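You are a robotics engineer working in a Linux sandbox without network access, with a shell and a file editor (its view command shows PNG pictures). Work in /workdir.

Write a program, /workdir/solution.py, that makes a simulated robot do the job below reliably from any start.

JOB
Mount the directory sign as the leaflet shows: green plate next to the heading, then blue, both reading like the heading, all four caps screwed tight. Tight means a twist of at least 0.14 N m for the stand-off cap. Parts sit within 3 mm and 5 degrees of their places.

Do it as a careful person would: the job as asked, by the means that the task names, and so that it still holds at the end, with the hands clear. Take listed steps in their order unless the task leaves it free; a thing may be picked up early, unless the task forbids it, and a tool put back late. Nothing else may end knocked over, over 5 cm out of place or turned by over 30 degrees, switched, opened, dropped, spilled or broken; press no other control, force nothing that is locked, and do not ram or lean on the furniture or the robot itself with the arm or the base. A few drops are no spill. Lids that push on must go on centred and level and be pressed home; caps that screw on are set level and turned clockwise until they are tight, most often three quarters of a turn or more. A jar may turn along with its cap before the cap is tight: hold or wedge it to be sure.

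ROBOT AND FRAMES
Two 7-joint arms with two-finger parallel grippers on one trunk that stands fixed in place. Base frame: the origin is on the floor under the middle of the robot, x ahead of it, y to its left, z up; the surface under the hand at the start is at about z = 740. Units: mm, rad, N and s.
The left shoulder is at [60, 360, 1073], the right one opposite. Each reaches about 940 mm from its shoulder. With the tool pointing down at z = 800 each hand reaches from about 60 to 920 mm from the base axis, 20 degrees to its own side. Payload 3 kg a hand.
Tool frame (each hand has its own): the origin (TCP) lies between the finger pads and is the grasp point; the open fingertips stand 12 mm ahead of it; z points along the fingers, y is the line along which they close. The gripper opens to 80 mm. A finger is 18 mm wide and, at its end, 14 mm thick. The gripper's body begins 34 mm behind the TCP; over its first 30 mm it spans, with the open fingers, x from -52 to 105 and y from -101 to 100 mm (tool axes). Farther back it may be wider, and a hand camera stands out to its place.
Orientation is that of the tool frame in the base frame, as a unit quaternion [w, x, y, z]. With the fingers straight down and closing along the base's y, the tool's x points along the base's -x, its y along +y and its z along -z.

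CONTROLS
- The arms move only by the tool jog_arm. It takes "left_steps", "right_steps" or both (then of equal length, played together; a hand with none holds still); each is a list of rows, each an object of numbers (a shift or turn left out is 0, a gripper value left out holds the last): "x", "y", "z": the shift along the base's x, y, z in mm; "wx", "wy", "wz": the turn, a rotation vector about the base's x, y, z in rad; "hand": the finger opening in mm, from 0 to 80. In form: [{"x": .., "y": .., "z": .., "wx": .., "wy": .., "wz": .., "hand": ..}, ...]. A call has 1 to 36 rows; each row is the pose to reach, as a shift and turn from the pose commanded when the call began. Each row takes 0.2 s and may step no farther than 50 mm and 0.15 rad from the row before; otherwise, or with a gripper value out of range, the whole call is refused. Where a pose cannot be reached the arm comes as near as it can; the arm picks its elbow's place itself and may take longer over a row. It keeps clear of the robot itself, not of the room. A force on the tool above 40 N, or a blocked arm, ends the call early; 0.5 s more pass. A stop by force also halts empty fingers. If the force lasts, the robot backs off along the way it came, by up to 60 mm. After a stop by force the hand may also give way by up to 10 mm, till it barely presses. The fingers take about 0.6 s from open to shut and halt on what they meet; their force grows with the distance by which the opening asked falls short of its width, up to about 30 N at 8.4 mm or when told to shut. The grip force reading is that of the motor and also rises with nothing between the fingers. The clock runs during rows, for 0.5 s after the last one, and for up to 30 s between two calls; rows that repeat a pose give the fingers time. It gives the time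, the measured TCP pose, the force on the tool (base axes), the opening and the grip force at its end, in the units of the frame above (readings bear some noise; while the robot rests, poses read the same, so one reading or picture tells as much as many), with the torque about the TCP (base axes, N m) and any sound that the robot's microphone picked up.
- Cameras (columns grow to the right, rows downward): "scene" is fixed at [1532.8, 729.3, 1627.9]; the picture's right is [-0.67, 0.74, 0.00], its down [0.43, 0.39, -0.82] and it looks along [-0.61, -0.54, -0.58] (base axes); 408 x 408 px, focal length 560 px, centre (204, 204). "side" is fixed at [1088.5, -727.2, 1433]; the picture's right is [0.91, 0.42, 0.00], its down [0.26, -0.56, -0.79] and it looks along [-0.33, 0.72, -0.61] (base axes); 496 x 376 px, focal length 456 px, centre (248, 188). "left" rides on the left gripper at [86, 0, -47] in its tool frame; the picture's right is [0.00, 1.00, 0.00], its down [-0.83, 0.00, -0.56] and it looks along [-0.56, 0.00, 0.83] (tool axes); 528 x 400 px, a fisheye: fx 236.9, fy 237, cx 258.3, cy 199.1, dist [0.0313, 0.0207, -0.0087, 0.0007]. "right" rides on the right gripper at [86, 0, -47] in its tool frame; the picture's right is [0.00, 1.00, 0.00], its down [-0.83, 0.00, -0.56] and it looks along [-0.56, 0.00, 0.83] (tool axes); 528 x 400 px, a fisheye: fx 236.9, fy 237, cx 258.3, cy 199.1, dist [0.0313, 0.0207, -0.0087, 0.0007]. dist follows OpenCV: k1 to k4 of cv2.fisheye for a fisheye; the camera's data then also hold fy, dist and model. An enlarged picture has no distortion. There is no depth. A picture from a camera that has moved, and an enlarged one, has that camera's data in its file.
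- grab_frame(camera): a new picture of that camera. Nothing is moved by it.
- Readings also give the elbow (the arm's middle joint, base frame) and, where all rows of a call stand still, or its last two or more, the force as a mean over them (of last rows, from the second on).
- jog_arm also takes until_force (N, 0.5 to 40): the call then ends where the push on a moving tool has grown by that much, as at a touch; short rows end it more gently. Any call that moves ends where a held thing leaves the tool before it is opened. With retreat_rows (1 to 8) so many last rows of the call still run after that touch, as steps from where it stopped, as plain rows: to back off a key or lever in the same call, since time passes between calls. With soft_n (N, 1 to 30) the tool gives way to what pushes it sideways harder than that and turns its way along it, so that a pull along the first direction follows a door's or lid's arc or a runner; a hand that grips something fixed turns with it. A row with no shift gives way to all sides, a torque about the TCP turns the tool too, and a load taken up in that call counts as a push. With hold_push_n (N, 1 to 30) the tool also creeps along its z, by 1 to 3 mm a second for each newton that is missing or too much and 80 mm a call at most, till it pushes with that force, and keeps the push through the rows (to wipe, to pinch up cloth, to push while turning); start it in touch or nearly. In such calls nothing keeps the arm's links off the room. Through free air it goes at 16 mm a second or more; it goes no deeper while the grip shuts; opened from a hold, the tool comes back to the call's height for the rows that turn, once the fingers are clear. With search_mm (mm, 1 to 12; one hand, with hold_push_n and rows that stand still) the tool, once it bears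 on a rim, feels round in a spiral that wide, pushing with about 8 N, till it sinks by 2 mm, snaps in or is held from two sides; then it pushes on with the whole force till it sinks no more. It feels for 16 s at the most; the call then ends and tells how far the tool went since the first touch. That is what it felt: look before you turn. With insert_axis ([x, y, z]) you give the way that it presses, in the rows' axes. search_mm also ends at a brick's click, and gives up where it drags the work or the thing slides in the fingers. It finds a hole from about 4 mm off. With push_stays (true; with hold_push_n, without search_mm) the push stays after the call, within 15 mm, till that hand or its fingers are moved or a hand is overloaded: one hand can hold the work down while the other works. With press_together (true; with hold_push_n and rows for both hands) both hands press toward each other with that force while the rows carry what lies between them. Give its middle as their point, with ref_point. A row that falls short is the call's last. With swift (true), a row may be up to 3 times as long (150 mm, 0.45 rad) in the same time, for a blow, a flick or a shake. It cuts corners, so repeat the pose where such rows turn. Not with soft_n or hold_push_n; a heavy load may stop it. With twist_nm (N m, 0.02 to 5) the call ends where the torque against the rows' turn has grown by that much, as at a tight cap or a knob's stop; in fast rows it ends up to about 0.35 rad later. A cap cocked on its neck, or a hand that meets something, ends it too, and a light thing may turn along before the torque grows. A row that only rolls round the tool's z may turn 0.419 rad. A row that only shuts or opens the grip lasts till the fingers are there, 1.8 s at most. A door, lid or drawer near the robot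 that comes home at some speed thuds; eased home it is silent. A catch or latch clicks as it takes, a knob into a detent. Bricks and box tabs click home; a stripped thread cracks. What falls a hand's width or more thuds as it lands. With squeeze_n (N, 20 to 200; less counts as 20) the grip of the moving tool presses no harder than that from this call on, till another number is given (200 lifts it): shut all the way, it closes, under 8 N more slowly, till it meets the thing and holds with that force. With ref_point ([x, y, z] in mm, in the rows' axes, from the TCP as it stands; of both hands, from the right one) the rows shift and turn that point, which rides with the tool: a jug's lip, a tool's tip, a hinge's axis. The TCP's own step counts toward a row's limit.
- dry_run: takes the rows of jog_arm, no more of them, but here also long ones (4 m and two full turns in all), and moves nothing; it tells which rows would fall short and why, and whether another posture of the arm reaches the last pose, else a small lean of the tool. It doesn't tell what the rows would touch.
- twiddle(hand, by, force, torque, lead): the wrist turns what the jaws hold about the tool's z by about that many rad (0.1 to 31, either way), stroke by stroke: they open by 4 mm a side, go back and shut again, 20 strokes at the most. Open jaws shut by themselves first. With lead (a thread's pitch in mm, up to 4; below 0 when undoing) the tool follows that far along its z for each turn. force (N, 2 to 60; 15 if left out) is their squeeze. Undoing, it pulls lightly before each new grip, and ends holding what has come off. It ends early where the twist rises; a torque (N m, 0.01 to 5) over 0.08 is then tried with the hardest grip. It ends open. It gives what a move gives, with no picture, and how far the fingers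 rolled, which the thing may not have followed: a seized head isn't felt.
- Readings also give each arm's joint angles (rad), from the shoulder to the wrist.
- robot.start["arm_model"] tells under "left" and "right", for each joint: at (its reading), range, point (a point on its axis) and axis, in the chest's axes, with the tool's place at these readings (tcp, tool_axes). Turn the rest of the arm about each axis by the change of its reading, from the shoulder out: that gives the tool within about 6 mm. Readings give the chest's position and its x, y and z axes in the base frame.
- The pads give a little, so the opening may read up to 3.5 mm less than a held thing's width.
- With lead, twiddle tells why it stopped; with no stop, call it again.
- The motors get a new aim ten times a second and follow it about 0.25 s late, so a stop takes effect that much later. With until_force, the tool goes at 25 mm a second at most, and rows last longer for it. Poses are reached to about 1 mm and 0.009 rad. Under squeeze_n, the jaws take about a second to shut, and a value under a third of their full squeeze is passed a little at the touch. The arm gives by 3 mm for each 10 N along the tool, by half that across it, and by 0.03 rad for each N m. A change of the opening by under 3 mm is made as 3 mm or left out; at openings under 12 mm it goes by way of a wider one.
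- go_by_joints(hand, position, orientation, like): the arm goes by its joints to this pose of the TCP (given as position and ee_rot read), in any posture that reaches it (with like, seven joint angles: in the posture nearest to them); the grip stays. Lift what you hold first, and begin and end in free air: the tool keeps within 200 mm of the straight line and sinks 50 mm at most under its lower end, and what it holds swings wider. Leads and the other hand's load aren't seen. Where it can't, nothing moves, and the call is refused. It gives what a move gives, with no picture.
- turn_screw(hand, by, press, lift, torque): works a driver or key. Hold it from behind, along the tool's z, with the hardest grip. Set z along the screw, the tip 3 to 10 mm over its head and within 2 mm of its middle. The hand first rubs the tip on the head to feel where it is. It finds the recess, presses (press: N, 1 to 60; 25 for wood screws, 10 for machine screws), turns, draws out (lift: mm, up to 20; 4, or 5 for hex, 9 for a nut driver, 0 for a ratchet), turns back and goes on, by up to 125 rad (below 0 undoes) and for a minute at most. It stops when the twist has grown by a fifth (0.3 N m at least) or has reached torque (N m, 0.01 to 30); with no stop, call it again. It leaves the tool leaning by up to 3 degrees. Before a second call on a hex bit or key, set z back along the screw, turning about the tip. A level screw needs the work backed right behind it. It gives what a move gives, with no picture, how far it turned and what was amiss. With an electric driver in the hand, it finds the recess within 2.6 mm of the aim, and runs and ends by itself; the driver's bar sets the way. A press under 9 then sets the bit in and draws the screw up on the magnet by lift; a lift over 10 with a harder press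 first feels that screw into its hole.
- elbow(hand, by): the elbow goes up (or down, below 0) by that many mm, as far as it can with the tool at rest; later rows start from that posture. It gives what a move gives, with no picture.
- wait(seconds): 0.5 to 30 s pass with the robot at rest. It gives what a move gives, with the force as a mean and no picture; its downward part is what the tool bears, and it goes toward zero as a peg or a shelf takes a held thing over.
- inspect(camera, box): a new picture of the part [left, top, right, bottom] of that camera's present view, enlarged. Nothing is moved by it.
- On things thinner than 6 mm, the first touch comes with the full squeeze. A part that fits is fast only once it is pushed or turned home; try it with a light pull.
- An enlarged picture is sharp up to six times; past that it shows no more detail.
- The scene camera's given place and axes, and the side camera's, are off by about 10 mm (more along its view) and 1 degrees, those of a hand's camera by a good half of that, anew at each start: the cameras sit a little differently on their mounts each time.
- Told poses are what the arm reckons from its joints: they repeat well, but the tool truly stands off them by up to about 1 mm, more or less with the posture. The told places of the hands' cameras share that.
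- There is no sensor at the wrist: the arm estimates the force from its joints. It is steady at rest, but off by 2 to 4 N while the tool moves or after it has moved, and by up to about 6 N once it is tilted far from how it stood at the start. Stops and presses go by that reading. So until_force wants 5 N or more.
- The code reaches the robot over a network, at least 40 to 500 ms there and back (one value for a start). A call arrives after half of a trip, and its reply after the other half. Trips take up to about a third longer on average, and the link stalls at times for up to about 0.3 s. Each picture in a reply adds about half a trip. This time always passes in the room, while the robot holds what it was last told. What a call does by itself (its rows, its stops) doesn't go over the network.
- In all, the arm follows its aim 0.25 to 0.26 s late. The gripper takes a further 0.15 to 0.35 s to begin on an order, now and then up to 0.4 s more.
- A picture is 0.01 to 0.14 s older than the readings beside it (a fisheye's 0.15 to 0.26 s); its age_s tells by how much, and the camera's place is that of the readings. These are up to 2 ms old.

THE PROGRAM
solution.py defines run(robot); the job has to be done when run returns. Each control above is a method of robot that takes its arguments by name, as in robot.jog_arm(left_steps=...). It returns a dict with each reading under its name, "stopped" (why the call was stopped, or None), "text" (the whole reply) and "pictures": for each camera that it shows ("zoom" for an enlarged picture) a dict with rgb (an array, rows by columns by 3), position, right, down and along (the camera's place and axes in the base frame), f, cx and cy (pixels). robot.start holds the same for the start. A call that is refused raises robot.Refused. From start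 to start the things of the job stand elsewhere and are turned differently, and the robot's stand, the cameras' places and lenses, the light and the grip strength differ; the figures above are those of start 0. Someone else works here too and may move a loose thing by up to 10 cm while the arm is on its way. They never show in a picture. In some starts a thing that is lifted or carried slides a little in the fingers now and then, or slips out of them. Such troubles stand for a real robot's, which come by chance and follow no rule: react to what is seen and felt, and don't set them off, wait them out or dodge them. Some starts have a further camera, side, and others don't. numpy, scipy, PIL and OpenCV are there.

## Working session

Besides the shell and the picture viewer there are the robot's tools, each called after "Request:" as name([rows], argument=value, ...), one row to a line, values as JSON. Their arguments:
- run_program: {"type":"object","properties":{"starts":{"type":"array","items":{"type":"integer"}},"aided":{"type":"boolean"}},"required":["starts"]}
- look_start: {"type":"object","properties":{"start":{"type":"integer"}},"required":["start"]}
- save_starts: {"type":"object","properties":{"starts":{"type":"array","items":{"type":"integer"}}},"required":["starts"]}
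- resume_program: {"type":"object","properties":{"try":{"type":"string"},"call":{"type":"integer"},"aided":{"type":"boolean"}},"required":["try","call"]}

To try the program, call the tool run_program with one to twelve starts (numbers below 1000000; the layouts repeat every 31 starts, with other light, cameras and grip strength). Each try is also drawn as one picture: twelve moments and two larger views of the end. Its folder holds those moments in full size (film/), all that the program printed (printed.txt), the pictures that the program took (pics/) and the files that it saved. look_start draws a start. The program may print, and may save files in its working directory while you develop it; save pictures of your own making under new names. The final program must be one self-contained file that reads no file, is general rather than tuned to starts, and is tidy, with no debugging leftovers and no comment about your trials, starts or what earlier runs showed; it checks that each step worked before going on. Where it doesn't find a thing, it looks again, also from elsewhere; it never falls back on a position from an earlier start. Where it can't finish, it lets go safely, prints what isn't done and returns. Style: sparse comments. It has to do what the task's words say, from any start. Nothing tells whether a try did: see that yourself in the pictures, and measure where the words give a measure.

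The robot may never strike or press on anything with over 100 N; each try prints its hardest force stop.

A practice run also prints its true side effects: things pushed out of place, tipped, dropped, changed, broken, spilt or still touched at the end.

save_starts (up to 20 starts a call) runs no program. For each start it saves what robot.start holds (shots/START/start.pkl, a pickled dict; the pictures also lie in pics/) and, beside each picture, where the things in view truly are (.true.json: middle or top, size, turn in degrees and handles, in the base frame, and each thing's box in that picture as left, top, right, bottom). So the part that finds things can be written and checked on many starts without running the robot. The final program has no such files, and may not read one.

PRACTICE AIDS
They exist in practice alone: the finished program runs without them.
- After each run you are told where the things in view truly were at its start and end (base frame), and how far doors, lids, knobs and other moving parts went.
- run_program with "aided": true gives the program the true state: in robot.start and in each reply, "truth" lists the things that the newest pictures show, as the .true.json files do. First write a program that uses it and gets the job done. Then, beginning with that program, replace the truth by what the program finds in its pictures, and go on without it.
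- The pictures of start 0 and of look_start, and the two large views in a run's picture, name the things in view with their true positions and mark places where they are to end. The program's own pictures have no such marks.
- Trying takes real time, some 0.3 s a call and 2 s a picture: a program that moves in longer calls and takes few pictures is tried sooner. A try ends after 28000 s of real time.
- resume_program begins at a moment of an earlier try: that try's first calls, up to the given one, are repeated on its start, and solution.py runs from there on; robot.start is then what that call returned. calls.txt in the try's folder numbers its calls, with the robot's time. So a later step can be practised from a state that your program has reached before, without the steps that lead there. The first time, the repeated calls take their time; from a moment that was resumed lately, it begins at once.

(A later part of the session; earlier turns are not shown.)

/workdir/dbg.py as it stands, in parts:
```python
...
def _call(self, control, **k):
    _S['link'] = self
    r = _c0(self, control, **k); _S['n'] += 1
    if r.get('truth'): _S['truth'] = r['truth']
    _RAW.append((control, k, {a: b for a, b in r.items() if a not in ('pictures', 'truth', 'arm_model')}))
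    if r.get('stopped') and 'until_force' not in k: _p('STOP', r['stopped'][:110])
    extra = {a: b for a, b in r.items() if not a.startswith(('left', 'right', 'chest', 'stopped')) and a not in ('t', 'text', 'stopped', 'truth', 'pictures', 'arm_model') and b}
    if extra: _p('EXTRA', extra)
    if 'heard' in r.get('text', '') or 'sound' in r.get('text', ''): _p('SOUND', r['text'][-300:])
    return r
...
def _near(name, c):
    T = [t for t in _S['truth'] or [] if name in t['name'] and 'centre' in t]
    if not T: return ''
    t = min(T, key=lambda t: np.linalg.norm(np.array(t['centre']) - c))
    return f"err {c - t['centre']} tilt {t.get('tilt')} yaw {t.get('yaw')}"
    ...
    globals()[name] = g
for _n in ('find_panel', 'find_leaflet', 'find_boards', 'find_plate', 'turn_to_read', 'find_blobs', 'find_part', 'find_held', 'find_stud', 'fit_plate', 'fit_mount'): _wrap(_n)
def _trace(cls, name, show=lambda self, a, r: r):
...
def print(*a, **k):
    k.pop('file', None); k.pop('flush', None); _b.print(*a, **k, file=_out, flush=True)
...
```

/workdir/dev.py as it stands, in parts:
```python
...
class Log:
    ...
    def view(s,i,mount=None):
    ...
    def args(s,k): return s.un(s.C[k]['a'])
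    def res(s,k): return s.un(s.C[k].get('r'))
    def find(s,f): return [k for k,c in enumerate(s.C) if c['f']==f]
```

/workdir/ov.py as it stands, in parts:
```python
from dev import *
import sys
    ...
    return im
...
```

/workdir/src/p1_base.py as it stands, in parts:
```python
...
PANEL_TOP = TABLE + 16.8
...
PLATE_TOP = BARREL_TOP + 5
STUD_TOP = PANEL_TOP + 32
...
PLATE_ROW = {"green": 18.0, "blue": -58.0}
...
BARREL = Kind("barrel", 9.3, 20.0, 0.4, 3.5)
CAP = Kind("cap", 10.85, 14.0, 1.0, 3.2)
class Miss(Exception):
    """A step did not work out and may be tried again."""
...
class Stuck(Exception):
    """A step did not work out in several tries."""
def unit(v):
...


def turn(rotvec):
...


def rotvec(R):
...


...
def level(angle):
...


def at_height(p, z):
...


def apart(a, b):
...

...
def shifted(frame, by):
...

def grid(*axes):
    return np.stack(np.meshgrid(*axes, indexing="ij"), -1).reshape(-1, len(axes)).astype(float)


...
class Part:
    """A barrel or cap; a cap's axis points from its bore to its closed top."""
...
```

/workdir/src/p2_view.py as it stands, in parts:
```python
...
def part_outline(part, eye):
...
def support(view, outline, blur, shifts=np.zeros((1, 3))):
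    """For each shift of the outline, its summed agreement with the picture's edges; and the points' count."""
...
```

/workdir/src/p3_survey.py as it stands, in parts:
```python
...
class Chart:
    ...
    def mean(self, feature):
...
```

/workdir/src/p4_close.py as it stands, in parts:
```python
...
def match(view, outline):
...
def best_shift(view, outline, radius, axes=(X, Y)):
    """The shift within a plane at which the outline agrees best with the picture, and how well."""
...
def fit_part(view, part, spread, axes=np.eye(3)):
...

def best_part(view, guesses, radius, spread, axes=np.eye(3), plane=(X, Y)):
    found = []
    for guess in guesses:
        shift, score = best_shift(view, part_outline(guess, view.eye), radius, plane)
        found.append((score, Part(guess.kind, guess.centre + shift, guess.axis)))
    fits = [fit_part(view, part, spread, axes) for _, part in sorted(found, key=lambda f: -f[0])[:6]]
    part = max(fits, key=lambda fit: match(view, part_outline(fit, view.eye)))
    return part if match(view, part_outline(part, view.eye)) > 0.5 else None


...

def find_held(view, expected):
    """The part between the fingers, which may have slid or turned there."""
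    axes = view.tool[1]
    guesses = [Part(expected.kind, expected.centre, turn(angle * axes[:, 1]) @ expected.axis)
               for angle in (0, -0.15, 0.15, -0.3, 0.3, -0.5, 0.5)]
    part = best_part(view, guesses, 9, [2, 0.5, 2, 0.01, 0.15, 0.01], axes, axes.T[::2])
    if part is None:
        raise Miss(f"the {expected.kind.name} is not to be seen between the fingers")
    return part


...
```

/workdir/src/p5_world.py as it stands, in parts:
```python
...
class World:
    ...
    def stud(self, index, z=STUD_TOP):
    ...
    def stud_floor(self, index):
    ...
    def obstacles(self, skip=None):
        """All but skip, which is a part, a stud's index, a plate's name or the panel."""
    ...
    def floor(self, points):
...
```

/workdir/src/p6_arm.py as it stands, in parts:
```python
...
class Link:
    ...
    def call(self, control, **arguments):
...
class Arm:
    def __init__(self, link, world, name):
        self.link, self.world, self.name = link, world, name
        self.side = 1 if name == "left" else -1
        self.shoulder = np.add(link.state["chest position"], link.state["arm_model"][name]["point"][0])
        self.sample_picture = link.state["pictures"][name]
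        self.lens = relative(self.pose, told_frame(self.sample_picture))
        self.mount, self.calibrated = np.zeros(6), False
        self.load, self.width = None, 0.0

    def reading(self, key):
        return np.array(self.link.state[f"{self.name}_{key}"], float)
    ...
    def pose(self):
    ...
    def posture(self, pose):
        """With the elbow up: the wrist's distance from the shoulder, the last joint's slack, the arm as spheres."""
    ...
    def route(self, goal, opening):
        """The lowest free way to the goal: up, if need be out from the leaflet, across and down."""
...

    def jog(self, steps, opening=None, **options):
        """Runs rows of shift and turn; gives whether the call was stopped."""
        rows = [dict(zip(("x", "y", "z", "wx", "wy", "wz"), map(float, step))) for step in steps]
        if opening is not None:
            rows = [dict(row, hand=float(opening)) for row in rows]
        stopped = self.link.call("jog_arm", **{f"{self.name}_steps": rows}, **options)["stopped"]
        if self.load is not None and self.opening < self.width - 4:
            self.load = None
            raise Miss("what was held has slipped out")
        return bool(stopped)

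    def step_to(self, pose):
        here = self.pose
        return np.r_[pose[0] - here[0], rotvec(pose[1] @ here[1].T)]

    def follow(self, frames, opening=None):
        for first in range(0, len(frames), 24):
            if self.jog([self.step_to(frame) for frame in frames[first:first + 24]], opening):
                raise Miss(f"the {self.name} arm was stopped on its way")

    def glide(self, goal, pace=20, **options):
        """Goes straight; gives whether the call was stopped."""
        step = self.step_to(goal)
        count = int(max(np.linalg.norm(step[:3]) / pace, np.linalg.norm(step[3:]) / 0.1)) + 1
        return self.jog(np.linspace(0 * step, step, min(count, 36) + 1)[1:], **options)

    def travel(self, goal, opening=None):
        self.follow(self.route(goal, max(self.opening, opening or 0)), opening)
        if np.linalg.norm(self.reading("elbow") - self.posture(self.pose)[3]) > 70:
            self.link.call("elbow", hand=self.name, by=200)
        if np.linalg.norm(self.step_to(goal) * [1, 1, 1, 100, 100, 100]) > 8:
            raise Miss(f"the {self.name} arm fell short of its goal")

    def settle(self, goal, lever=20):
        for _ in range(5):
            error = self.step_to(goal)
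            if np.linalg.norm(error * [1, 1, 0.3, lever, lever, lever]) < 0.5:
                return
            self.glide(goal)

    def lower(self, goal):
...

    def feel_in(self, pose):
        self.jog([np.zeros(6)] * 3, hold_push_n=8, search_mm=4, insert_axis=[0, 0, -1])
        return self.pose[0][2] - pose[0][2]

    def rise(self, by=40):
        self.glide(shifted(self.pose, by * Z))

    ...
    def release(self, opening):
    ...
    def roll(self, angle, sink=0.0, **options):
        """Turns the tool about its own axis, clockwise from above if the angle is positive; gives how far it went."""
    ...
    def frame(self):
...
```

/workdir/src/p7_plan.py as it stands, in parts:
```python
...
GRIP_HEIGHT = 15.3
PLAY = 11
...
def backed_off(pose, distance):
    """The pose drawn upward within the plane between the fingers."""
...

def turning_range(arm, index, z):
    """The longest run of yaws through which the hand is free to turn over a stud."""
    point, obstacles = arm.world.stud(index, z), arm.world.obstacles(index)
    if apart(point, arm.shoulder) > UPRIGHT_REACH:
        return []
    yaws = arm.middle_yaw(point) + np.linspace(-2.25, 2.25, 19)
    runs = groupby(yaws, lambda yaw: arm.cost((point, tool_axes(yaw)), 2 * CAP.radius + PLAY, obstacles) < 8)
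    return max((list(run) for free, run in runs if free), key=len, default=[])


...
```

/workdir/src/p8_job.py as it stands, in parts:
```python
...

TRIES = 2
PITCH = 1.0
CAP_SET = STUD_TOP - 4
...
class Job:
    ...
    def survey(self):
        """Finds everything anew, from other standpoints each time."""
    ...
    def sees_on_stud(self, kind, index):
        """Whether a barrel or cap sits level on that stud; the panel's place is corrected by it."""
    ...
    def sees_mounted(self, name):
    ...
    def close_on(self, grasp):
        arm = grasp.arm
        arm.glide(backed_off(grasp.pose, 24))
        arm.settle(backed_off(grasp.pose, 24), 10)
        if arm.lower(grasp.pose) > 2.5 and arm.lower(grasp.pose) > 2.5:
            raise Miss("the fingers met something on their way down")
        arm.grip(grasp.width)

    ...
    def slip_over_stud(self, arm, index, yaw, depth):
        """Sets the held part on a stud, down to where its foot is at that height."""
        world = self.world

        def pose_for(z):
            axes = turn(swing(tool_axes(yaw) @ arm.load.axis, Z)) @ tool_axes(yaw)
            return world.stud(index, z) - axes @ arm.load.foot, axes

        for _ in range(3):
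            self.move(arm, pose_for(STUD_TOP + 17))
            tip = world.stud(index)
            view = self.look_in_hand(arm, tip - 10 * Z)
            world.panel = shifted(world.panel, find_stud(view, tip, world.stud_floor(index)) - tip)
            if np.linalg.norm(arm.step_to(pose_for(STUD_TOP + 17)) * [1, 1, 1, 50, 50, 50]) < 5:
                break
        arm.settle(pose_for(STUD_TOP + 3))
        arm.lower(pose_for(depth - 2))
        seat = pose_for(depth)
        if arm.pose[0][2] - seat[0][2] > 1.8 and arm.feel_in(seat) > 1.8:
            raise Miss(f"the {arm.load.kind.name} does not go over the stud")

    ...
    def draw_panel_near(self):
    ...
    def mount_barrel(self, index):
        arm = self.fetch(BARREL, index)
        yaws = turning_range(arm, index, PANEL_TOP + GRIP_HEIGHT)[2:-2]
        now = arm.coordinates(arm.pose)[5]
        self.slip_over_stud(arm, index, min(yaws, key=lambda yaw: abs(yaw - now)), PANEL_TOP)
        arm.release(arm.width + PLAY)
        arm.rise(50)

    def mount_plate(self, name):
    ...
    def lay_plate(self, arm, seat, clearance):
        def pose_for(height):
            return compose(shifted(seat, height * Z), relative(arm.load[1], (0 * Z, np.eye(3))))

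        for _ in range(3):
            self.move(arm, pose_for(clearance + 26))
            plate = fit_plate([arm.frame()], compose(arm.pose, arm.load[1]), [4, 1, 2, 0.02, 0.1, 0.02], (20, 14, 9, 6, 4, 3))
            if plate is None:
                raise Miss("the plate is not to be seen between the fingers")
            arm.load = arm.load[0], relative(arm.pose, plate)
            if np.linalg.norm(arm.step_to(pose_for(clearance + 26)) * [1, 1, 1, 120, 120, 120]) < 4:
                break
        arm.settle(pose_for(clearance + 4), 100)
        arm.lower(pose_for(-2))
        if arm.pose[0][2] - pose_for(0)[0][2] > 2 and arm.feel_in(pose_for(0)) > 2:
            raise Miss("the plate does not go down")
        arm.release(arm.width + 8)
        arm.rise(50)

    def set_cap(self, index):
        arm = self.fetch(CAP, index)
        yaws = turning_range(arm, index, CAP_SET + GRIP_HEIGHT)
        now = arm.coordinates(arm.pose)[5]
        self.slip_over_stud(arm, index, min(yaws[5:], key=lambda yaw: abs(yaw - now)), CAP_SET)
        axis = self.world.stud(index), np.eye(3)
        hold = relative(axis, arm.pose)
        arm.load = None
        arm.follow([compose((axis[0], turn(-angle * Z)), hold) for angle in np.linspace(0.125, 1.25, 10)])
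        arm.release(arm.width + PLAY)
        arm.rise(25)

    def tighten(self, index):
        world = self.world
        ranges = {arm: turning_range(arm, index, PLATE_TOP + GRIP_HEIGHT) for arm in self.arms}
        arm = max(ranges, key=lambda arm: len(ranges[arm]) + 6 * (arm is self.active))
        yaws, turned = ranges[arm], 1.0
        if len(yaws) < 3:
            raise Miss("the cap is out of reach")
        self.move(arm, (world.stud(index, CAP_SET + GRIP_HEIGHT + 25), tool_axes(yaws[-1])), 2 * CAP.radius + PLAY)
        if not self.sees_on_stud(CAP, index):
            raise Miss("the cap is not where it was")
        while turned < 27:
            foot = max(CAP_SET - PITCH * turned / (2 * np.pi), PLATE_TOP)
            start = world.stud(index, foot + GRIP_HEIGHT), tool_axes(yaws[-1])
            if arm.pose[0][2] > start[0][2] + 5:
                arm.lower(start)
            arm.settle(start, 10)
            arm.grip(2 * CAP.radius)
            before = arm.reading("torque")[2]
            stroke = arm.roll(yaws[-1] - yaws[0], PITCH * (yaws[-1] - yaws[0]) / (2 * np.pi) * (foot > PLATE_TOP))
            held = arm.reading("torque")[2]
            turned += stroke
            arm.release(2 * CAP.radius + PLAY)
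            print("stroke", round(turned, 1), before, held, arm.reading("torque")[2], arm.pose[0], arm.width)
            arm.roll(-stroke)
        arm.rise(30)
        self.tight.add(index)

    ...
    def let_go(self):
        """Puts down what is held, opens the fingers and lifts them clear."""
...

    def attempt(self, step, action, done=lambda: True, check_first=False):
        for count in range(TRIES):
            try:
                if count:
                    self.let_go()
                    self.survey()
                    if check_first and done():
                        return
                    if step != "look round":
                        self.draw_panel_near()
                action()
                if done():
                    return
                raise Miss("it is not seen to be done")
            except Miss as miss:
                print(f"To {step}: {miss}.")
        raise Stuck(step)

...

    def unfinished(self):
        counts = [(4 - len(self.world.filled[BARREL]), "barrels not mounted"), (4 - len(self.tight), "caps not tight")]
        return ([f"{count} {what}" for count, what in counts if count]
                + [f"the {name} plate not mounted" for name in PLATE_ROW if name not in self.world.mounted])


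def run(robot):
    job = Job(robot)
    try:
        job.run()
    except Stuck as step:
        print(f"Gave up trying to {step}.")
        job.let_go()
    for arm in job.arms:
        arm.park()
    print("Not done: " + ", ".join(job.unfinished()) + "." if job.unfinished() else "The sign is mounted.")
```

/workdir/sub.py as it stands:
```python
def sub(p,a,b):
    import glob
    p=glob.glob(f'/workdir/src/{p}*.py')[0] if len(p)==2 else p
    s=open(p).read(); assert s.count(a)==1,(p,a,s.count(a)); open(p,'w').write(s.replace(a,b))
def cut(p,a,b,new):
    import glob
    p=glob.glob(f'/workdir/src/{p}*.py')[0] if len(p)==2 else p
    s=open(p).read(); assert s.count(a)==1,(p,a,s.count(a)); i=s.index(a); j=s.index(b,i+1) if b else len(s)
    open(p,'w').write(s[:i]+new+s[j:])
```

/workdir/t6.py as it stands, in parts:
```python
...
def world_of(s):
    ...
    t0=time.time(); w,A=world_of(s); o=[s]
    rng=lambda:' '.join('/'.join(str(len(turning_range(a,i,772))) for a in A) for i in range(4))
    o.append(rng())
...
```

View /workdir/v/a.png

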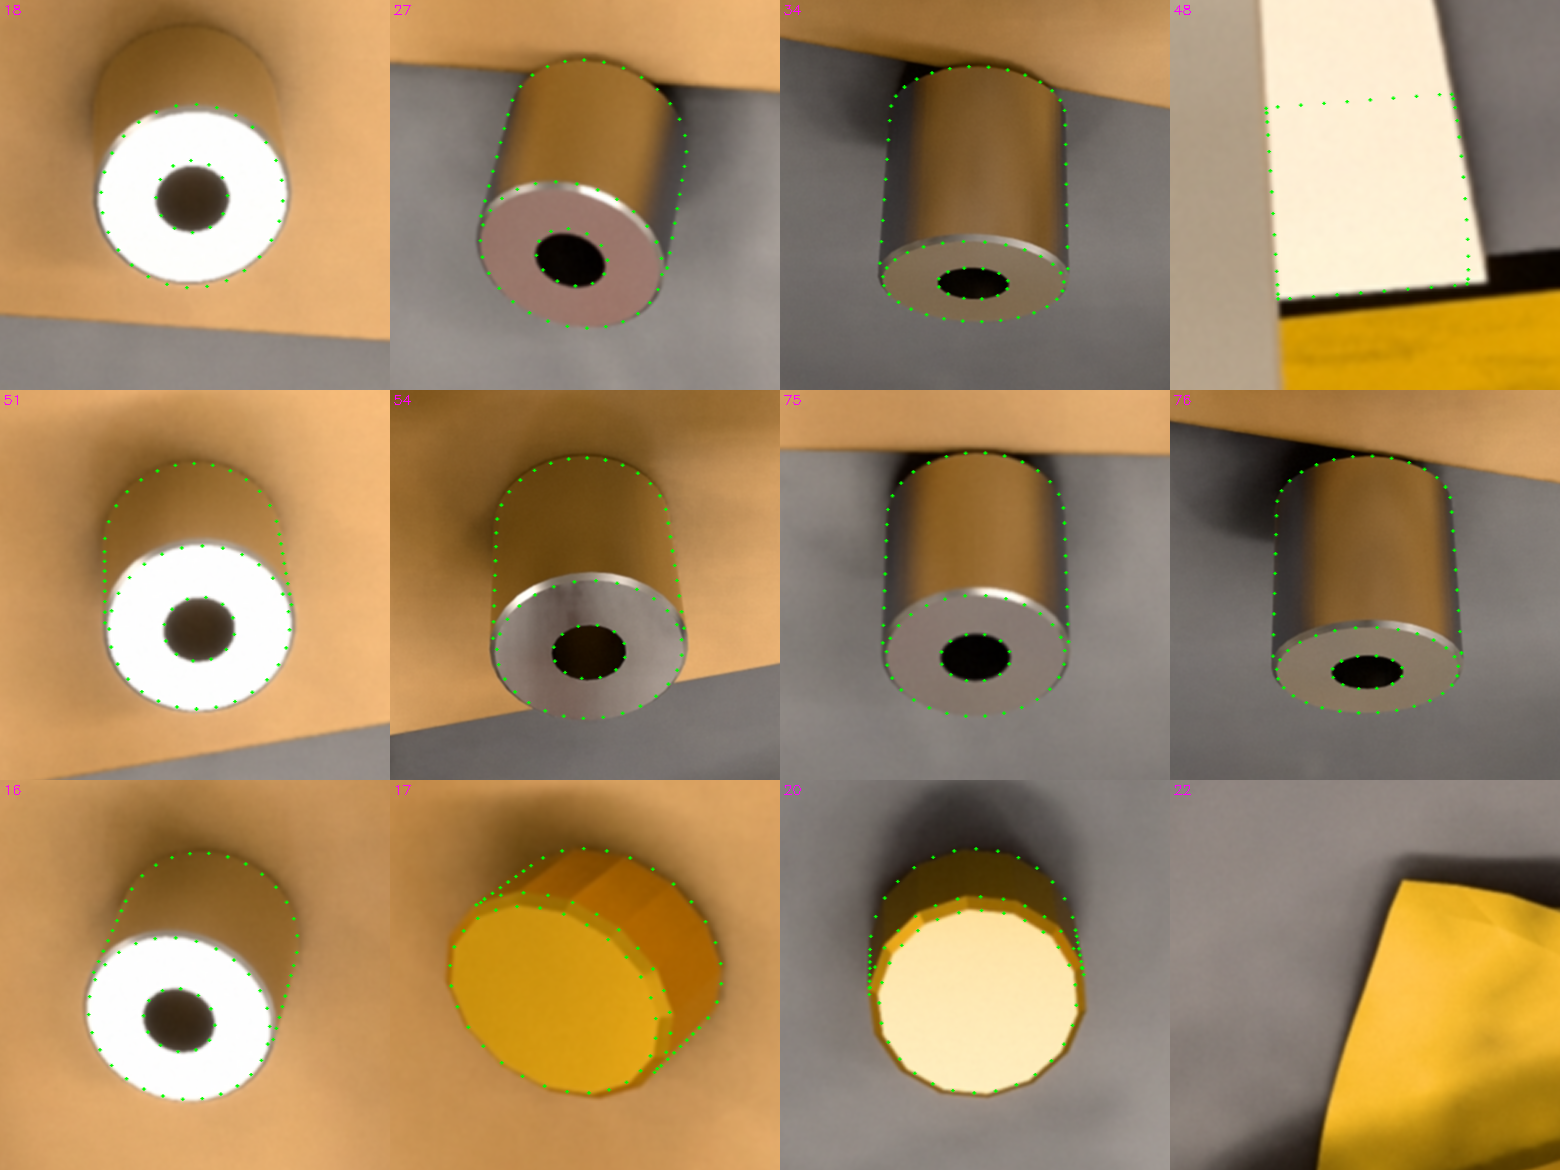

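```bash
cd /workdir && grep -n "twiddle" e*.py | cut -c1-220; for r in 005_start0 006_start0 007_start0 008_start0 009_start0 010_start3; do echo == $r; grep -v "^\[" runs/$r/printed.txt | cut -c1-260 | tail -14; done | head -120
```

```text
e2.py:43:            x.upd(robot.twiddle(hand=h,by=12,force=20,torque=.2,lead=1)); x.show(h,'twiddle'); x.zoom(h,S+785*Z,50,'tw'); print(tr('stand-off cap'),tr('directory panel'))
== 005_start0
over right 81.1 [642.1, -43.4, 796.3] [0.003, -0.671, 0.741, 0.003] F [-1.0, 3.8, -0.7] T [-0.29, -0.26, 0.14] op 53.4 29.9 None {}
down right 83.8 [642.6, -43.0, 780.0] [0.0, -0.671, 0.741, 0.0] F [-0.3, 0.5, 1.2] T [0.1, -0.1, 0.1] op 53.4 29.2 stopped in row 7 (right hand): the force on the tool changed by as much as was asked; the commanded pose now lies on the row's line, as far along
grip left 99.7 [697.4, 285.8, 760.8] [0.0, 0.248, 0.969, 0.002] F [0.1, 0.5, 0.3] T [-0.02, -0.1, 0.03] op 21.4 17.8 None {}
lift left 100.7 [698.5, 286.0, 839.5] [0.0, 0.247, 0.969, -0.002] F [0.5, 0.7, -0.4] T [0.01, -0.04, 0.18] op 21.4 17.3 None {}
down left 109.2 [653.9, 86.2, 799.7] [0.0, 0.567, 0.824, 0.001] F [0.8, 0.6, 0.3] T [-0.02, -0.1, 0.25] op 21.4 17.7 stopped in row 8 (left hand): the force on the tool changed by as much as was asked; the commanded pose now lies on the row's line, as far alon
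twiddle left 149.3 [652.7, 87.0, 798.0] [-0.002, 0.949, -0.314, -0.003] F [-0.2, -0.6, 0.8] T [0.19, -0.08, 0.26] op 34.2 0.0 None {'fingers rolled': 12.008, 'strokes': 5}
twiddle left 211.4 [653.6, 89.5, 799.6] [-0.004, -0.699, 0.715, 0.002] F [-1.0, 0.2, -0.4] T [-0.02, -0.19, 0.06] op 34.2 0.1 None {'fingers rolled': 9.983, 'strokes': 8}
twiddle left 231.8 [653.9, 91.8, 799.3] [0.0, 0.783, 0.623, -0.001] F [-0.5, 0.1, 0.4] T [-0.07, -0.21, 0.15] op 33.9 0.1 the twist at the wrist rose to the torque asked for {'fingers rolled': 0.035, 'strokes': 2}
grip left 244.1 [723.7, 199.8, 760.3] [-0.003, 0.247, 0.969, -0.001] F [0.4, 0.1, -0.3] T [0.03, -0.11, 0.03] op 21.4 17.7 None {}
lift left 245.1 [724.2, 199.3, 840.7] [0.003, 0.247, 0.969, 0.0] F [0.9, -1.4, -0.7] T [0.28, -0.18, 0.13] op 21.4 17.5 None {}
down left 252.4 [634.4, -128.6, 803.1] [0.0, 0.566, 0.825, 0.002] F [0.1, 0.3, 0.6] T [0.02, 0.06, 0.18] op 21.4 17.6 stopped in row 7 (left hand): the force on the tool changed by as much as was asked; the commanded pose now lies on the row's line, as far alo
twiddle left 292.6 [632.4, -126.2, 801.6] [-0.003, 0.951, -0.311, 0.003] F [0.2, 0.1, -0.8] T [0.02, -0.06, -0.02] op 34.2 0.0 None {'fingers rolled': 12.008, 'strokes': 5}
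twiddle left 347.4 [632.5, -125.9, 800.7] [-0.004, 0.711, 0.703, 0.007] F [-0.8, 0.1, 0.1] T [0.0, -0.22, 0.13] op 33.9 0.1 the twist at the wrist rose to the torque asked for {'fingers rolled': 10.018, 'strokes': 6}
twiddle left 400.3 [632.5, -125.7, 803.0] [-0.013, 0.877, -0.481, -0.004] F [-0.5, -0.3, -0.3] T [0.02, -0.22, -0.03] op 33.9 0.2 None {'fingers rolled': 12.008, 'strokes': 6}
== 006_start0
 left 7.5 [619.9, 300.6, 880.6] [-0.149, 0.0, 0.989, -0.002] F [-0.6, -0.9, -0.1] T [0.11, -0.1, 0.0] op 20.2 0.1 None {}
 left 9.0 [619.6, 299.3, 879.8] [-0.293, -0.001, 0.956, 0.003] F [-0.6, -0.3, -0.2] T [0.05, -0.2, 0.14] op 20.2 0.1 None {}
== 007_start0
start 110.6 [654.1, 86.2, 799.7] yaw -1.21 F [0.4, 0.8, 1.0] Tz 0.23 21.4 17.3 None  ([654.0, 86.0, 792.0], 50.0) [([662.0, -23.0, 764.0], 85.0)]
Traceback (most recent call last):
  File "solution.py", line 55, in run
    roll(min(x.last[K][0]-.3,5),dz=-.7,twist_nm=.1); sh('fwd')
             ~~~~~~^^^
KeyError: "left joints allow a turn about the tool's z of"
== 008_start0
slow 148.0 [653.7, 86.1, 798.7] yaw -0.84 F [-0.1, 0.5, 0.9] Tz 0.1 20.8 29.7 [3.84, -2.967]  ([654.0, 86.0, 791.0], 30.0) [([662.0, -23.0, 764.0], 85.0)]
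slow 148.9 [654.0, 85.9, 798.7] yaw -0.89 F [0.4, 1.0, 0.9] Tz -0.02 20.8 30.4 [3.665, -2.967]  ([654.0, 86.0, 791.0], 27.0) [([662.0, -23.0, 764.0], 85.0)]
back 150.9 [653.8, 87.1, 798.4] yaw -0.28 F [0.0, 0.7, 0.3] Tz 0.21 31.7 0.1 [4.363, -2.443]  ([654.0, 86.0, 791.0], 26.0) [([662.0, -23.0, 764.0], 85.0)]
shut 152.2 [653.5, 86.6, 798.5] yaw -0.30 F [0.1, 0.7, 0.0] Tz 0.24 21.1 30.0 [4.363, -2.443]  ([654.0, 87.0, 791.0], 26.0) [([662.0, -23.0, 764.0], 85.0)]
undo 153.0 [653.5, 86.6, 798.5] yaw -0.25 F [0.5, 0.7, -0.1] Tz 0.13 21.1 29.9 [4.363, -2.443]  ([654.0, 87.0, 791.0], 29.0) [([662.0, -23.0, 764.0], 85.0)]
undo 153.9 [653.6, 86.3, 798.6] yaw -0.20 F [0.2, 0.8, 0.6] Tz 0.19 21.1 30.2 [4.363, -2.269]  ([654.0, 87.0, 791.0], 32.0) [([662.0, -23.0, 764.0], 85.0)]
undo 154.7 [653.6, 86.3, 798.7] yaw -0.15 F [-0.2, -0.2, 0.4] Tz 0.08 21.1 30.1 [4.538, -2.269]  ([654.0, 87.0, 791.0], 35.0) [([662.0, -23.0, 764.0], 85.0)]
undo 155.5 [653.6, 86.3, 798.7] yaw -0.09 F [0.1, 0.1, 1.0] Tz 0.07 21.1 30.2 [4.538, -2.269]  ([654.0, 87.0, 791.0], 38.0) [([662.0, -23.0, 764.0], 85.0)]
undo 156.4 [653.6, 86.3, 798.7] yaw -0.05 F [0.3, 0.5, 0.1] Tz 0.19 21.1 30.0 [4.538, -2.269]  ([654.0, 87.0, 791.0], 40.0) [([662.0, -23.0, 764.0], 85.0)]
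undo 157.2 [653.6, 86.3, 798.7] yaw 0.01 F [0.7, 0.2, -0.3] Tz -0.02 21.1 29.9 [4.538, -2.094]  ([654.0, 87.0, 791.0], 43.0) [([662.0, -23.0, 764.0], 85.0)]
undo 158.1 [653.6, 86.3, 798.7] yaw 0.05 F [0.8, 0.2, 0.1] Tz 0.07 21.1 30.1 [4.712, -2.094]  ([654.0, 87.0, 791.0], 46.0) [([662.0, -23.0, 764.0], 85.0)]
undo 158.9 [653.6, 86.2, 798.7] yaw 0.11 F [0.7, 0.5, 0.1] Tz 0.0 21.1 29.6 [4.712, -2.094]  ([654.0, 87.0, 791.0], 49.0) [([662.0, -23.0, 764.0], 85.0)]
undo 159.7 [653.6, 86.2, 798.7] yaw 0.15 F [0.5, 0.5, 0.2] Tz 0.11 21.1 30.1 [4.712, -1.92]  ([654.0, 87.0, 791.0], 52.0) [([662.0, -23.0, 764.0], 85.0)]
undo 160.6 [653.6, 86.2, 798.7] yaw 0.20 F [0.2, 0.2, -0.9] Tz 0.12 21.1 30.2 [4.887, -1.92]  ([654.0, 87.0, 791.0], 55.0) [([662.0, -23.0, 764.0], 85.0)]
== 009_start0
slow [653.6, 86.7, 795.7] 101 [0.4, -0.1, 0.5] Tz 0.27 21.1  ([654.0, 87.0, 789.0], 44.0) ([662.0, -23.0, 764.0], 85.0) []
slow [653.6, 86.7, 795.8] 97 [0.1, -0.6, -0.1] Tz 0.28 21.1  ([654.0, 87.0, 789.0], 44.0) ([662.0, -23.0, 764.0], 85.0) []
slow [653.6, 86.7, 795.9] 94 [0.0, -0.3, -0.8] Tz 0.26 21.1  ([654.0, 87.0, 789.0], 43.0) ([662.0, -23.0, 764.0], 85.0) []
back [653.2, 85.5, 795.9] 128 [-0.6, 0.2, 0.4] Tz 0.18 32.3  ([654.0, 87.0, 789.0], 43.0) ([662.0, -23.0, 764.0], 85.0) []
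shut [653.9, 86.3, 796.0] 128 [-1.6, 0.4, 0.5] Tz 0.15 21.1  ([653.0, 86.0, 789.0], 44.0) ([661.0, -23.0, 764.0], 85.0) []
undo [653.2, 86.1, 796.2] 129 [-2.0, 0.9, 1.4] Tz -0.1 21.1  ([653.0, 86.0, 789.0], 44.0) ([661.0, -23.0, 764.0], 85.0) []
undo [652.9, 86.2, 796.3] 131 [-2.9, 2.4, 1.2] Tz 0.02 21.1  ([652.0, 86.0, 789.0], 44.0) ([661.0, -23.0, 764.0], 85.0) []
undo [653.1, 85.9, 796.4] 132 [1.0, -2.4, 1.1] Tz 0.28 21.4 stopped in row 1 (left hand): the force on the tool passed its limit a ([653.0, 86.0, 789.0], 44.0) ([661.0, -23.0, 765.0], 85.0) []
undo [653.7, 85.8, 797.8] 132 [0.9, 2.4, -0.1] Tz 0.15 21.1 stopped in row 1 (left hand): the arm was blocked (forearm on somethin ([653.0, 86.0, 790.0], 44.0) ([662.0, -23.0, 765.0], 85.0) []
undo [654.3, 85.7, 799.2] 132 [0.5, 2.1, -4.8] Tz 0.11 21.1 stopped in row 1 (left hand): the arm was blocked (forearm on somethin ([654.0, 86.0, 791.0], 44.0) ([662.0, -23.0, 766.0], 85.0) []
undo [655.4, 85.7, 801.3] 132 [-1.3, 1.3, -5.6] Tz -0.06 21.1 stopped in row 1 (left hand): the arm was blocked (forearm on somethin ([655.0, 86.0, 793.0], 43.0) ([663.0, -23.0, 767.0], 84.0) []
undo [655.3, 85.8, 801.2] 132 [-0.8, 0.3, -5.5] Tz -0.11 21.1  ([655.0, 86.0, 793.0], 43.0) ([663.0, -23.0, 767.0], 84.0) []
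undo [655.4, 85.8, 801.2] 132 [-0.6, 0.7, -5.2] Tz -0.05 21.1  ([655.0, 86.0, 793.0], 43.0) ([663.0, -23.0, 767.0], 84.0) []
180.9516212940216 196.9
== 010_start3
  hold t 47.4 q [0.757, 0.379, -0.492, 2.087, 0.271, 0.74, 1.391] side -50 ez 1340 [619.8, 200.6, 900.5] 
-1 t 51.6 q [0.424, 0.335, -0.148, 2.101, 0.082, 0.707, -0.777] side -14 ez 1345 [619.8, 199.5, 900.4] 
elbow t 52.5 q [0.422, 0.335, -0.147, 2.101, 0.084, 0.705, -0.777] side -14 ez 1345 [619.7, 199.5, 900.5] 
roll t 53.9 q [0.642, 0.356, -0.37, 2.096, 0.188, 0.717, 0.763] side -37 ez 1342 [619.9, 199.8, 900.4] 
roll t 56.1 q [0.199, 0.335, 0.08, 2.096, -0.04, 0.71, -2.295] side 8 ez 1345 [620.1, 199.7, 900.7] 
roll t 58.3 q [0.665, 0.36, -0.394, 2.094, 0.204, 0.719, 0.749] side -40 ez 1342 [620.3, 200.2, 900.5] 
roll t 60.5 q [0.18, 0.335, 0.101, 2.098, -0.052, 0.712, -2.288] side 9 ez 1344 [619.8, 199.8, 900.2] 
roll t 62.6 q [0.646, 0.356, -0.374, 2.096, 0.19, 0.717, 0.759] side -37 ez 1342 [620.1, 199.5, 900.6] 
roll t 64.8 q [0.164, 0.337, 0.119, 2.096, -0.059, 0.712, -2.286] side 11 ez 1344 [620.1, 199.5, 900.3] 
roll t 67.0 q [0.668, 0.361, -0.396, 2.096, 0.208, 0.717, 0.749] side -40 ez 1342 [620.4, 200.0, 900.6] 
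m t 71.0 q [0.061, 0.29, -0.168, 2.175, 0.084, 0.681, -1.676] side -14 ez 1353 [619.1, 419.9, 899.7] 
780 t 72.8 q [0.003, 0.988, -0.143, 0.983, 0.12, 1.178, -1.618] side -13 ez 1179 [840.1, 420.0, 900.8] 
795 t 73.6 q [-0.016, 1.096, -0.131, 0.787, 0.126, 1.262, -1.613] side -8 ez 1145 [855.3, 419.2, 900.3] 
805 t 75.1 q [-0.038, 1.26, -0.129, 0.489, 0.127, 1.395, -1.607] side -2 ez 1092 [864.8, 420.9, 899.2] 
```

```bash
cd /workdir && python3 - <<'E'
from sub import *
# ---- aim tracking
sub('p1',"def grid(*axes):",'''def step_between(a, b):
    """The shift and turn, in the base's axes, from one frame to another."""
    return np.r_[b[0] - a[0], rotvec(b[1] @ a[1].T)]


def stepped(frame, step):
    return frame[0] + step[:3], turn(step[3:]) @ frame[1]


def mismatch(a, b, lever=100):
    return np.linalg.norm(step_between(a, b) * [1, 1, 1, lever, lever, lever])


def grid(*axes):''')
sub('p6',"        self.load, self.width = None, 0.0\n","        self.load, self.width = None, 0.0\n        self.aim = self.pose\n")
cut('p6',"    def jog(self, steps","    def feel_in",'''    def jog(self, steps, opening=None, **options):
        """Runs rows of shift and turn; gives whether the call was stopped."""
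        rows = [dict(zip(("x", "y", "z", "wx", "wy", "wz"), map(float, step))) for step in steps]
        if opening is not None:
            rows = [dict(row, hand=float(opening)) for row in rows]
        stopped = self.link.call("jog_arm", **{f"{self.name}_steps": rows}, **options)["stopped"]
        # Rows count from the commanded pose, round which the measured one scatters.
        aim = stepped(self.aim, steps[-1])
        share = 1 if stopped or mismatch(aim, self.pose) > 2.5 else 0.25
        self.aim = stepped(aim, share * step_between(aim, self.pose))
        if self.load is not None and (self.opening < self.width - 4 or "left the tool" in (stopped or "")):
            self.load = None
            raise Miss("what was held has slipped out")
        return bool(stopped)

    def follow(self, frames, opening=None):
        """Ends with rows that stand still, so that the next picture is one of the arm at rest."""
        for first in range(0, len(frames), 24):
            steps = [step_between(self.aim, frame) for frame in frames[first:first + 24]]
            if self.jog(steps + 2 * steps[-1:], opening):
                raise Miss(f"the {self.name} arm was stopped on its way")

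    def glide(self, goal, pace=20, **options):
        """Goes straight; gives whether the call was stopped."""
        step = step_between(self.aim, goal)
        count = int(max(np.linalg.norm(step[:3]) / pace, np.linalg.norm(step[3:]) / 0.1)) + 1
        return self.jog(np.linspace(0 * step, step, min(count, 36) + 1)[1:], **options)

    def travel(self, goal, opening=None):
        self.follow(self.route(goal, max(self.opening, opening or 0)), opening)
        if np.linalg.norm(self.reading("elbow") - self.posture(self.pose)[3]) > 70:
            self.link.call("elbow", hand=self.name, by=200)
        if mismatch(self.pose, goal) > 8:
            raise Miss(f"the {self.name} arm fell short of its goal")

    def lower(self, goal):
        """Goes gently to the goal or to a touch; gives how far it stayed short."""
        self.glide(goal, pace=5, until_force=7)
        return np.linalg.norm(goal[0] - self.pose[0])

''')
sub('p6',"self.glide(shifted(self.pose, by * Z))","self.glide(shifted(self.aim, by * Z))")
sub('p6',"""        return self.pose[0][2] - pose[0][2]
""","""        self.aim = self.pose
        return self.pose[0][2] - pose[0][2]
""")
sub('p8',"        arm.settle(backed_off(grasp.pose, 24), 10)\n","")
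sub('p8',"if np.linalg.norm(arm.step_to(pose_for(STUD_TOP + 17)) * [1, 1, 1, 50, 50, 50]) < 5:","if mismatch(arm.pose, pose_for(STUD_TOP + 17), 50) < 5:")
sub('p8',"arm.settle(pose_for(STUD_TOP + 3))","arm.glide(pose_for(STUD_TOP + 5))")
sub('p8',"if np.linalg.norm(arm.step_to(pose_for(clearance + 26)) * [1, 1, 1, 120, 120, 120]) < 4:","if mismatch(arm.pose, pose_for(clearance + 26)) < 4:")
sub('p8',"arm.settle(pose_for(clearance + 4), 100)","arm.glide(pose_for(clearance + 7))")
sub('p8',"arm.settle(start, 10)","arm.glide(start)")
sub('p7',"def turning_range(arm, index, z):","def turning_range(arm, index):")
sub('p7',"point, obstacles = arm.world.stud(index, z), arm.world.obstacles(index)","world = arm.world\n    point, obstacles = world.stud(index, world.stud_floor(index) + GRIP_HEIGHT), world.obstacles(index)")
sub('p7',"turning_range(arm, index, PANEL_TOP + GRIP_HEIGHT)","turning_range(arm, index)")
sub('p8',"turning_range(arm, index, PANEL_TOP + GRIP_HEIGHT)","turning_range(arm, index)")
sub('p8',"turning_range(arm, index, CAP_SET + GRIP_HEIGHT)","turning_range(arm, index)")
sub('p8',"turning_range(arm, index, PLATE_TOP + GRIP_HEIGHT)","turning_range(arm, index)")
sub('t6.py',"turning_range(a,i,772)","turning_range(a,i)")
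# ---- part scoring
cut('p4',"def best_part(","def find_held",'''def best_part(view, guesses, radius, spread, doubt=lambda part: 0, axes=np.eye(3), plane=(X, Y)):
    """The fit that explains most of the picture's edges, if it explains them well."""
    def evidence(part):
        total, count = support(view, part_outline(part, view.eye), 1.5)
        return total[0] - 0.35 * count - doubt(part)

    found = []
    for guess in guesses:
        shift, score = best_shift(view, part_outline(guess, view.eye), radius, plane)
        found.append((score, Part(guess.kind, guess.centre + shift, guess.axis)))
    part = max((fit_part(view, part, spread, axes) for _, part in sorted(found, key=lambda f: -f[0])[:8]), key=evidence)
    return part if match(view, part_outline(part, view.eye)) > 0.6 else None


def find_part(view, spot, kinds, floor):
    """The barrel or cap that stands, leans or lies near a spot; floor gives the heights under points."""
    ring = np.array([level(angle) for angle in np.radians(range(0, 360, 15))])

    def unsupported(part):
        return 8 * (0.15 < min(part.tilt, np.pi - part.tilt) < 1.4 and np.ptp(floor(part.centre + 18 * ring)) == 0)

    guesses = []
    for kind in kinds:
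        axes = [Z, *unit(Z + 0.4 * ring[::3]), *(ring[:12] if kind is BARREL else [-Z, *ring[::2]])]
        for axis in axes:
            guess = Part(kind, spot, axis)
            guesses.append(Part(kind, at_height(spot, floor(spot) + guess.half_height), axis))
    part = best_part(view, guesses, 14, [3, 3, 4, 0.2, 0.2, 0.2], unsupported)
    if part is None:
        return None
    if part.kind is BARREL and part.axis[2] < 0:
        part.axis = -part.axis
    if 0.15 < part.tilt < 1.45 or part.tilt > 1.69:
        return part
    part.axis = Z if part.tilt < 1 else unit(at_height(part.axis, 0))
    heights = floor(part.centre + 6 * ring) + part.half_height
    height = heights[np.abs(heights - part.centre[2]).argmin()]
    part.centre = view.eye + (part.centre - view.eye) * (height - view.eye[2]) / (part.centre[2] - view.eye[2])
    return fit_part(view, part, [1, 1, 0, 0, 0, 0.05 * (part.tilt > 1)])


''')
sub('p4',"[2, 0.5, 2, 0.01, 0.15, 0.01], axes, axes.T[::2])","[2, 0.5, 2, 0.01, 0.15, 0.01], axes=axes, plane=axes.T[::2])")
sub('p8',"TRIES = 2","TRIES = 4")
# ---- attempts
cut('p8',"    def attempt(self","    def unfinished",'''    def look_round(self):
        self.survey()
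        self.draw_panel_near()

    def attempt(self, task, action, done):
        """Does a step and checks it. After a miss, everything is looked for anew."""
        for count in range(TRIES):
            try:
                if count:
                    self.let_go()
                    self.look_round()
                    if done():
                        return
                action()
                if done():
                    return
                raise Miss("it is not seen to be done")
            except Miss as miss:
                print(f"Trouble in {task}: {miss}.")
        raise Stuck(task)

    def run(self):
        world = self.world
        self.attempt("finding the things", self.look_round, lambda: bool(world.parts))
        supply = np.mean([part.centre for part in world.parts], 0)
        shoulder = min((arm.shoulder for arm in self.arms), key=lambda shoulder: apart(shoulder, supply))
        order = sorted(range(4), key=lambda index: -apart(world.stud(index), shoulder))
        for index in order:
            self.attempt("mounting a barrel", lambda: self.mount_barrel(index), lambda: self.sees_on_stud(BARREL, index))
            world.filled[BARREL].add(index)
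        for name in PLATE_ROW:
            self.attempt(f"mounting the {name} plate", lambda: self.mount_plate(name), lambda: self.sees_mounted(name))
            world.plates.pop(name, None)
            world.mounted.append(name)
        for index in order:
            self.attempt("setting a cap on", lambda: self.set_cap(index), lambda: self.sees_on_stud(CAP, index))
            world.filled[CAP].add(index)
            self.attempt("tightening a cap", lambda: self.tighten(index), lambda: index in self.tight)

''')
sub('p8','print(f"Gave up trying to {step}.")','print(f"Gave up {step}.")')
cut('p8',"            before = arm.reading(\"torque\")[2]","            arm.roll(-stroke)",'''            before = arm.reading("torque")[2]
            stroke = arm.roll(yaws[-1] - yaws[0], PITCH * (yaws[-1] - yaws[0]) / (2 * np.pi) * (foot > PLATE_TOP), twist_nm=0.2)
            held = arm.reading("torque")[2]
            stopped, grip = bool(arm.link.state["stopped"]), arm.reading("grip_force")
            turned += stroke
            arm.release(2 * CAP.radius + PLAY)
            print("stroke", round(stroke, 2), round(turned, 1), stopped, before, held, arm.reading("torque")[2], arm.pose[0], arm.width, grip, arm.reading("ft_force"), _near("cap", world.stud(index)), _near("panel", world.panel[0]))
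''')
sub('p8',"        while turned < 27:","        for _ in range(14):\n            if turned > 27:\n                break")
sub('dbg.py',"""    if r.get('stopped') and 'until_force' not in k: _p""","""    if r.get('stopped') and 'until_force' not in k and 'twist_nm' not in k: _p""")
sub('dbg.py',"r['stopped'][:110]","r['stopped'][:100]")
E
./mk d; cat > t11.py <<'E'
from ov import *
from t6 import world_of
for name in sys.argv[1:]:
    L=Log(name); w,_=world_of(int(name.split('start')[1])%31)
    for k in L.find('find_part'):
        a=L.args(k); r0=L.res(k); r=find_part(a[0],a[1],a[2],w.floor)
        f=lambda r:r and f'{r.kind.name} {r.centre} {np.degrees(r.tilt):.0f} m{match(a[0],part_outline(r,a[0].eye)):.2f}'
        if (r is None)!=(r0 is None) or r and (np.linalg.norm(r.centre-r0.centre)>.5 or r.kind is not r0.kind): print(name,k,f(r0),'->',f(r))
E
python3 t11.py 013_start1 013_start3 012_start3
```

```text
1793 solution.py
013_start1 18 barrel [ 779.91 -273.39  753.19] 26 m0.96 -> barrel [ 773.97 -274.78  756.  ] 0 m0.76
013_start1 48 barrel [991.32 176.27 750.87] 85 m0.58 -> None
012_start3 75 cap [ 614.65 -123.16  753.  ] 0 m0.90 -> cap [ 614.59 -120.32  750.43] 17 m0.90
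```

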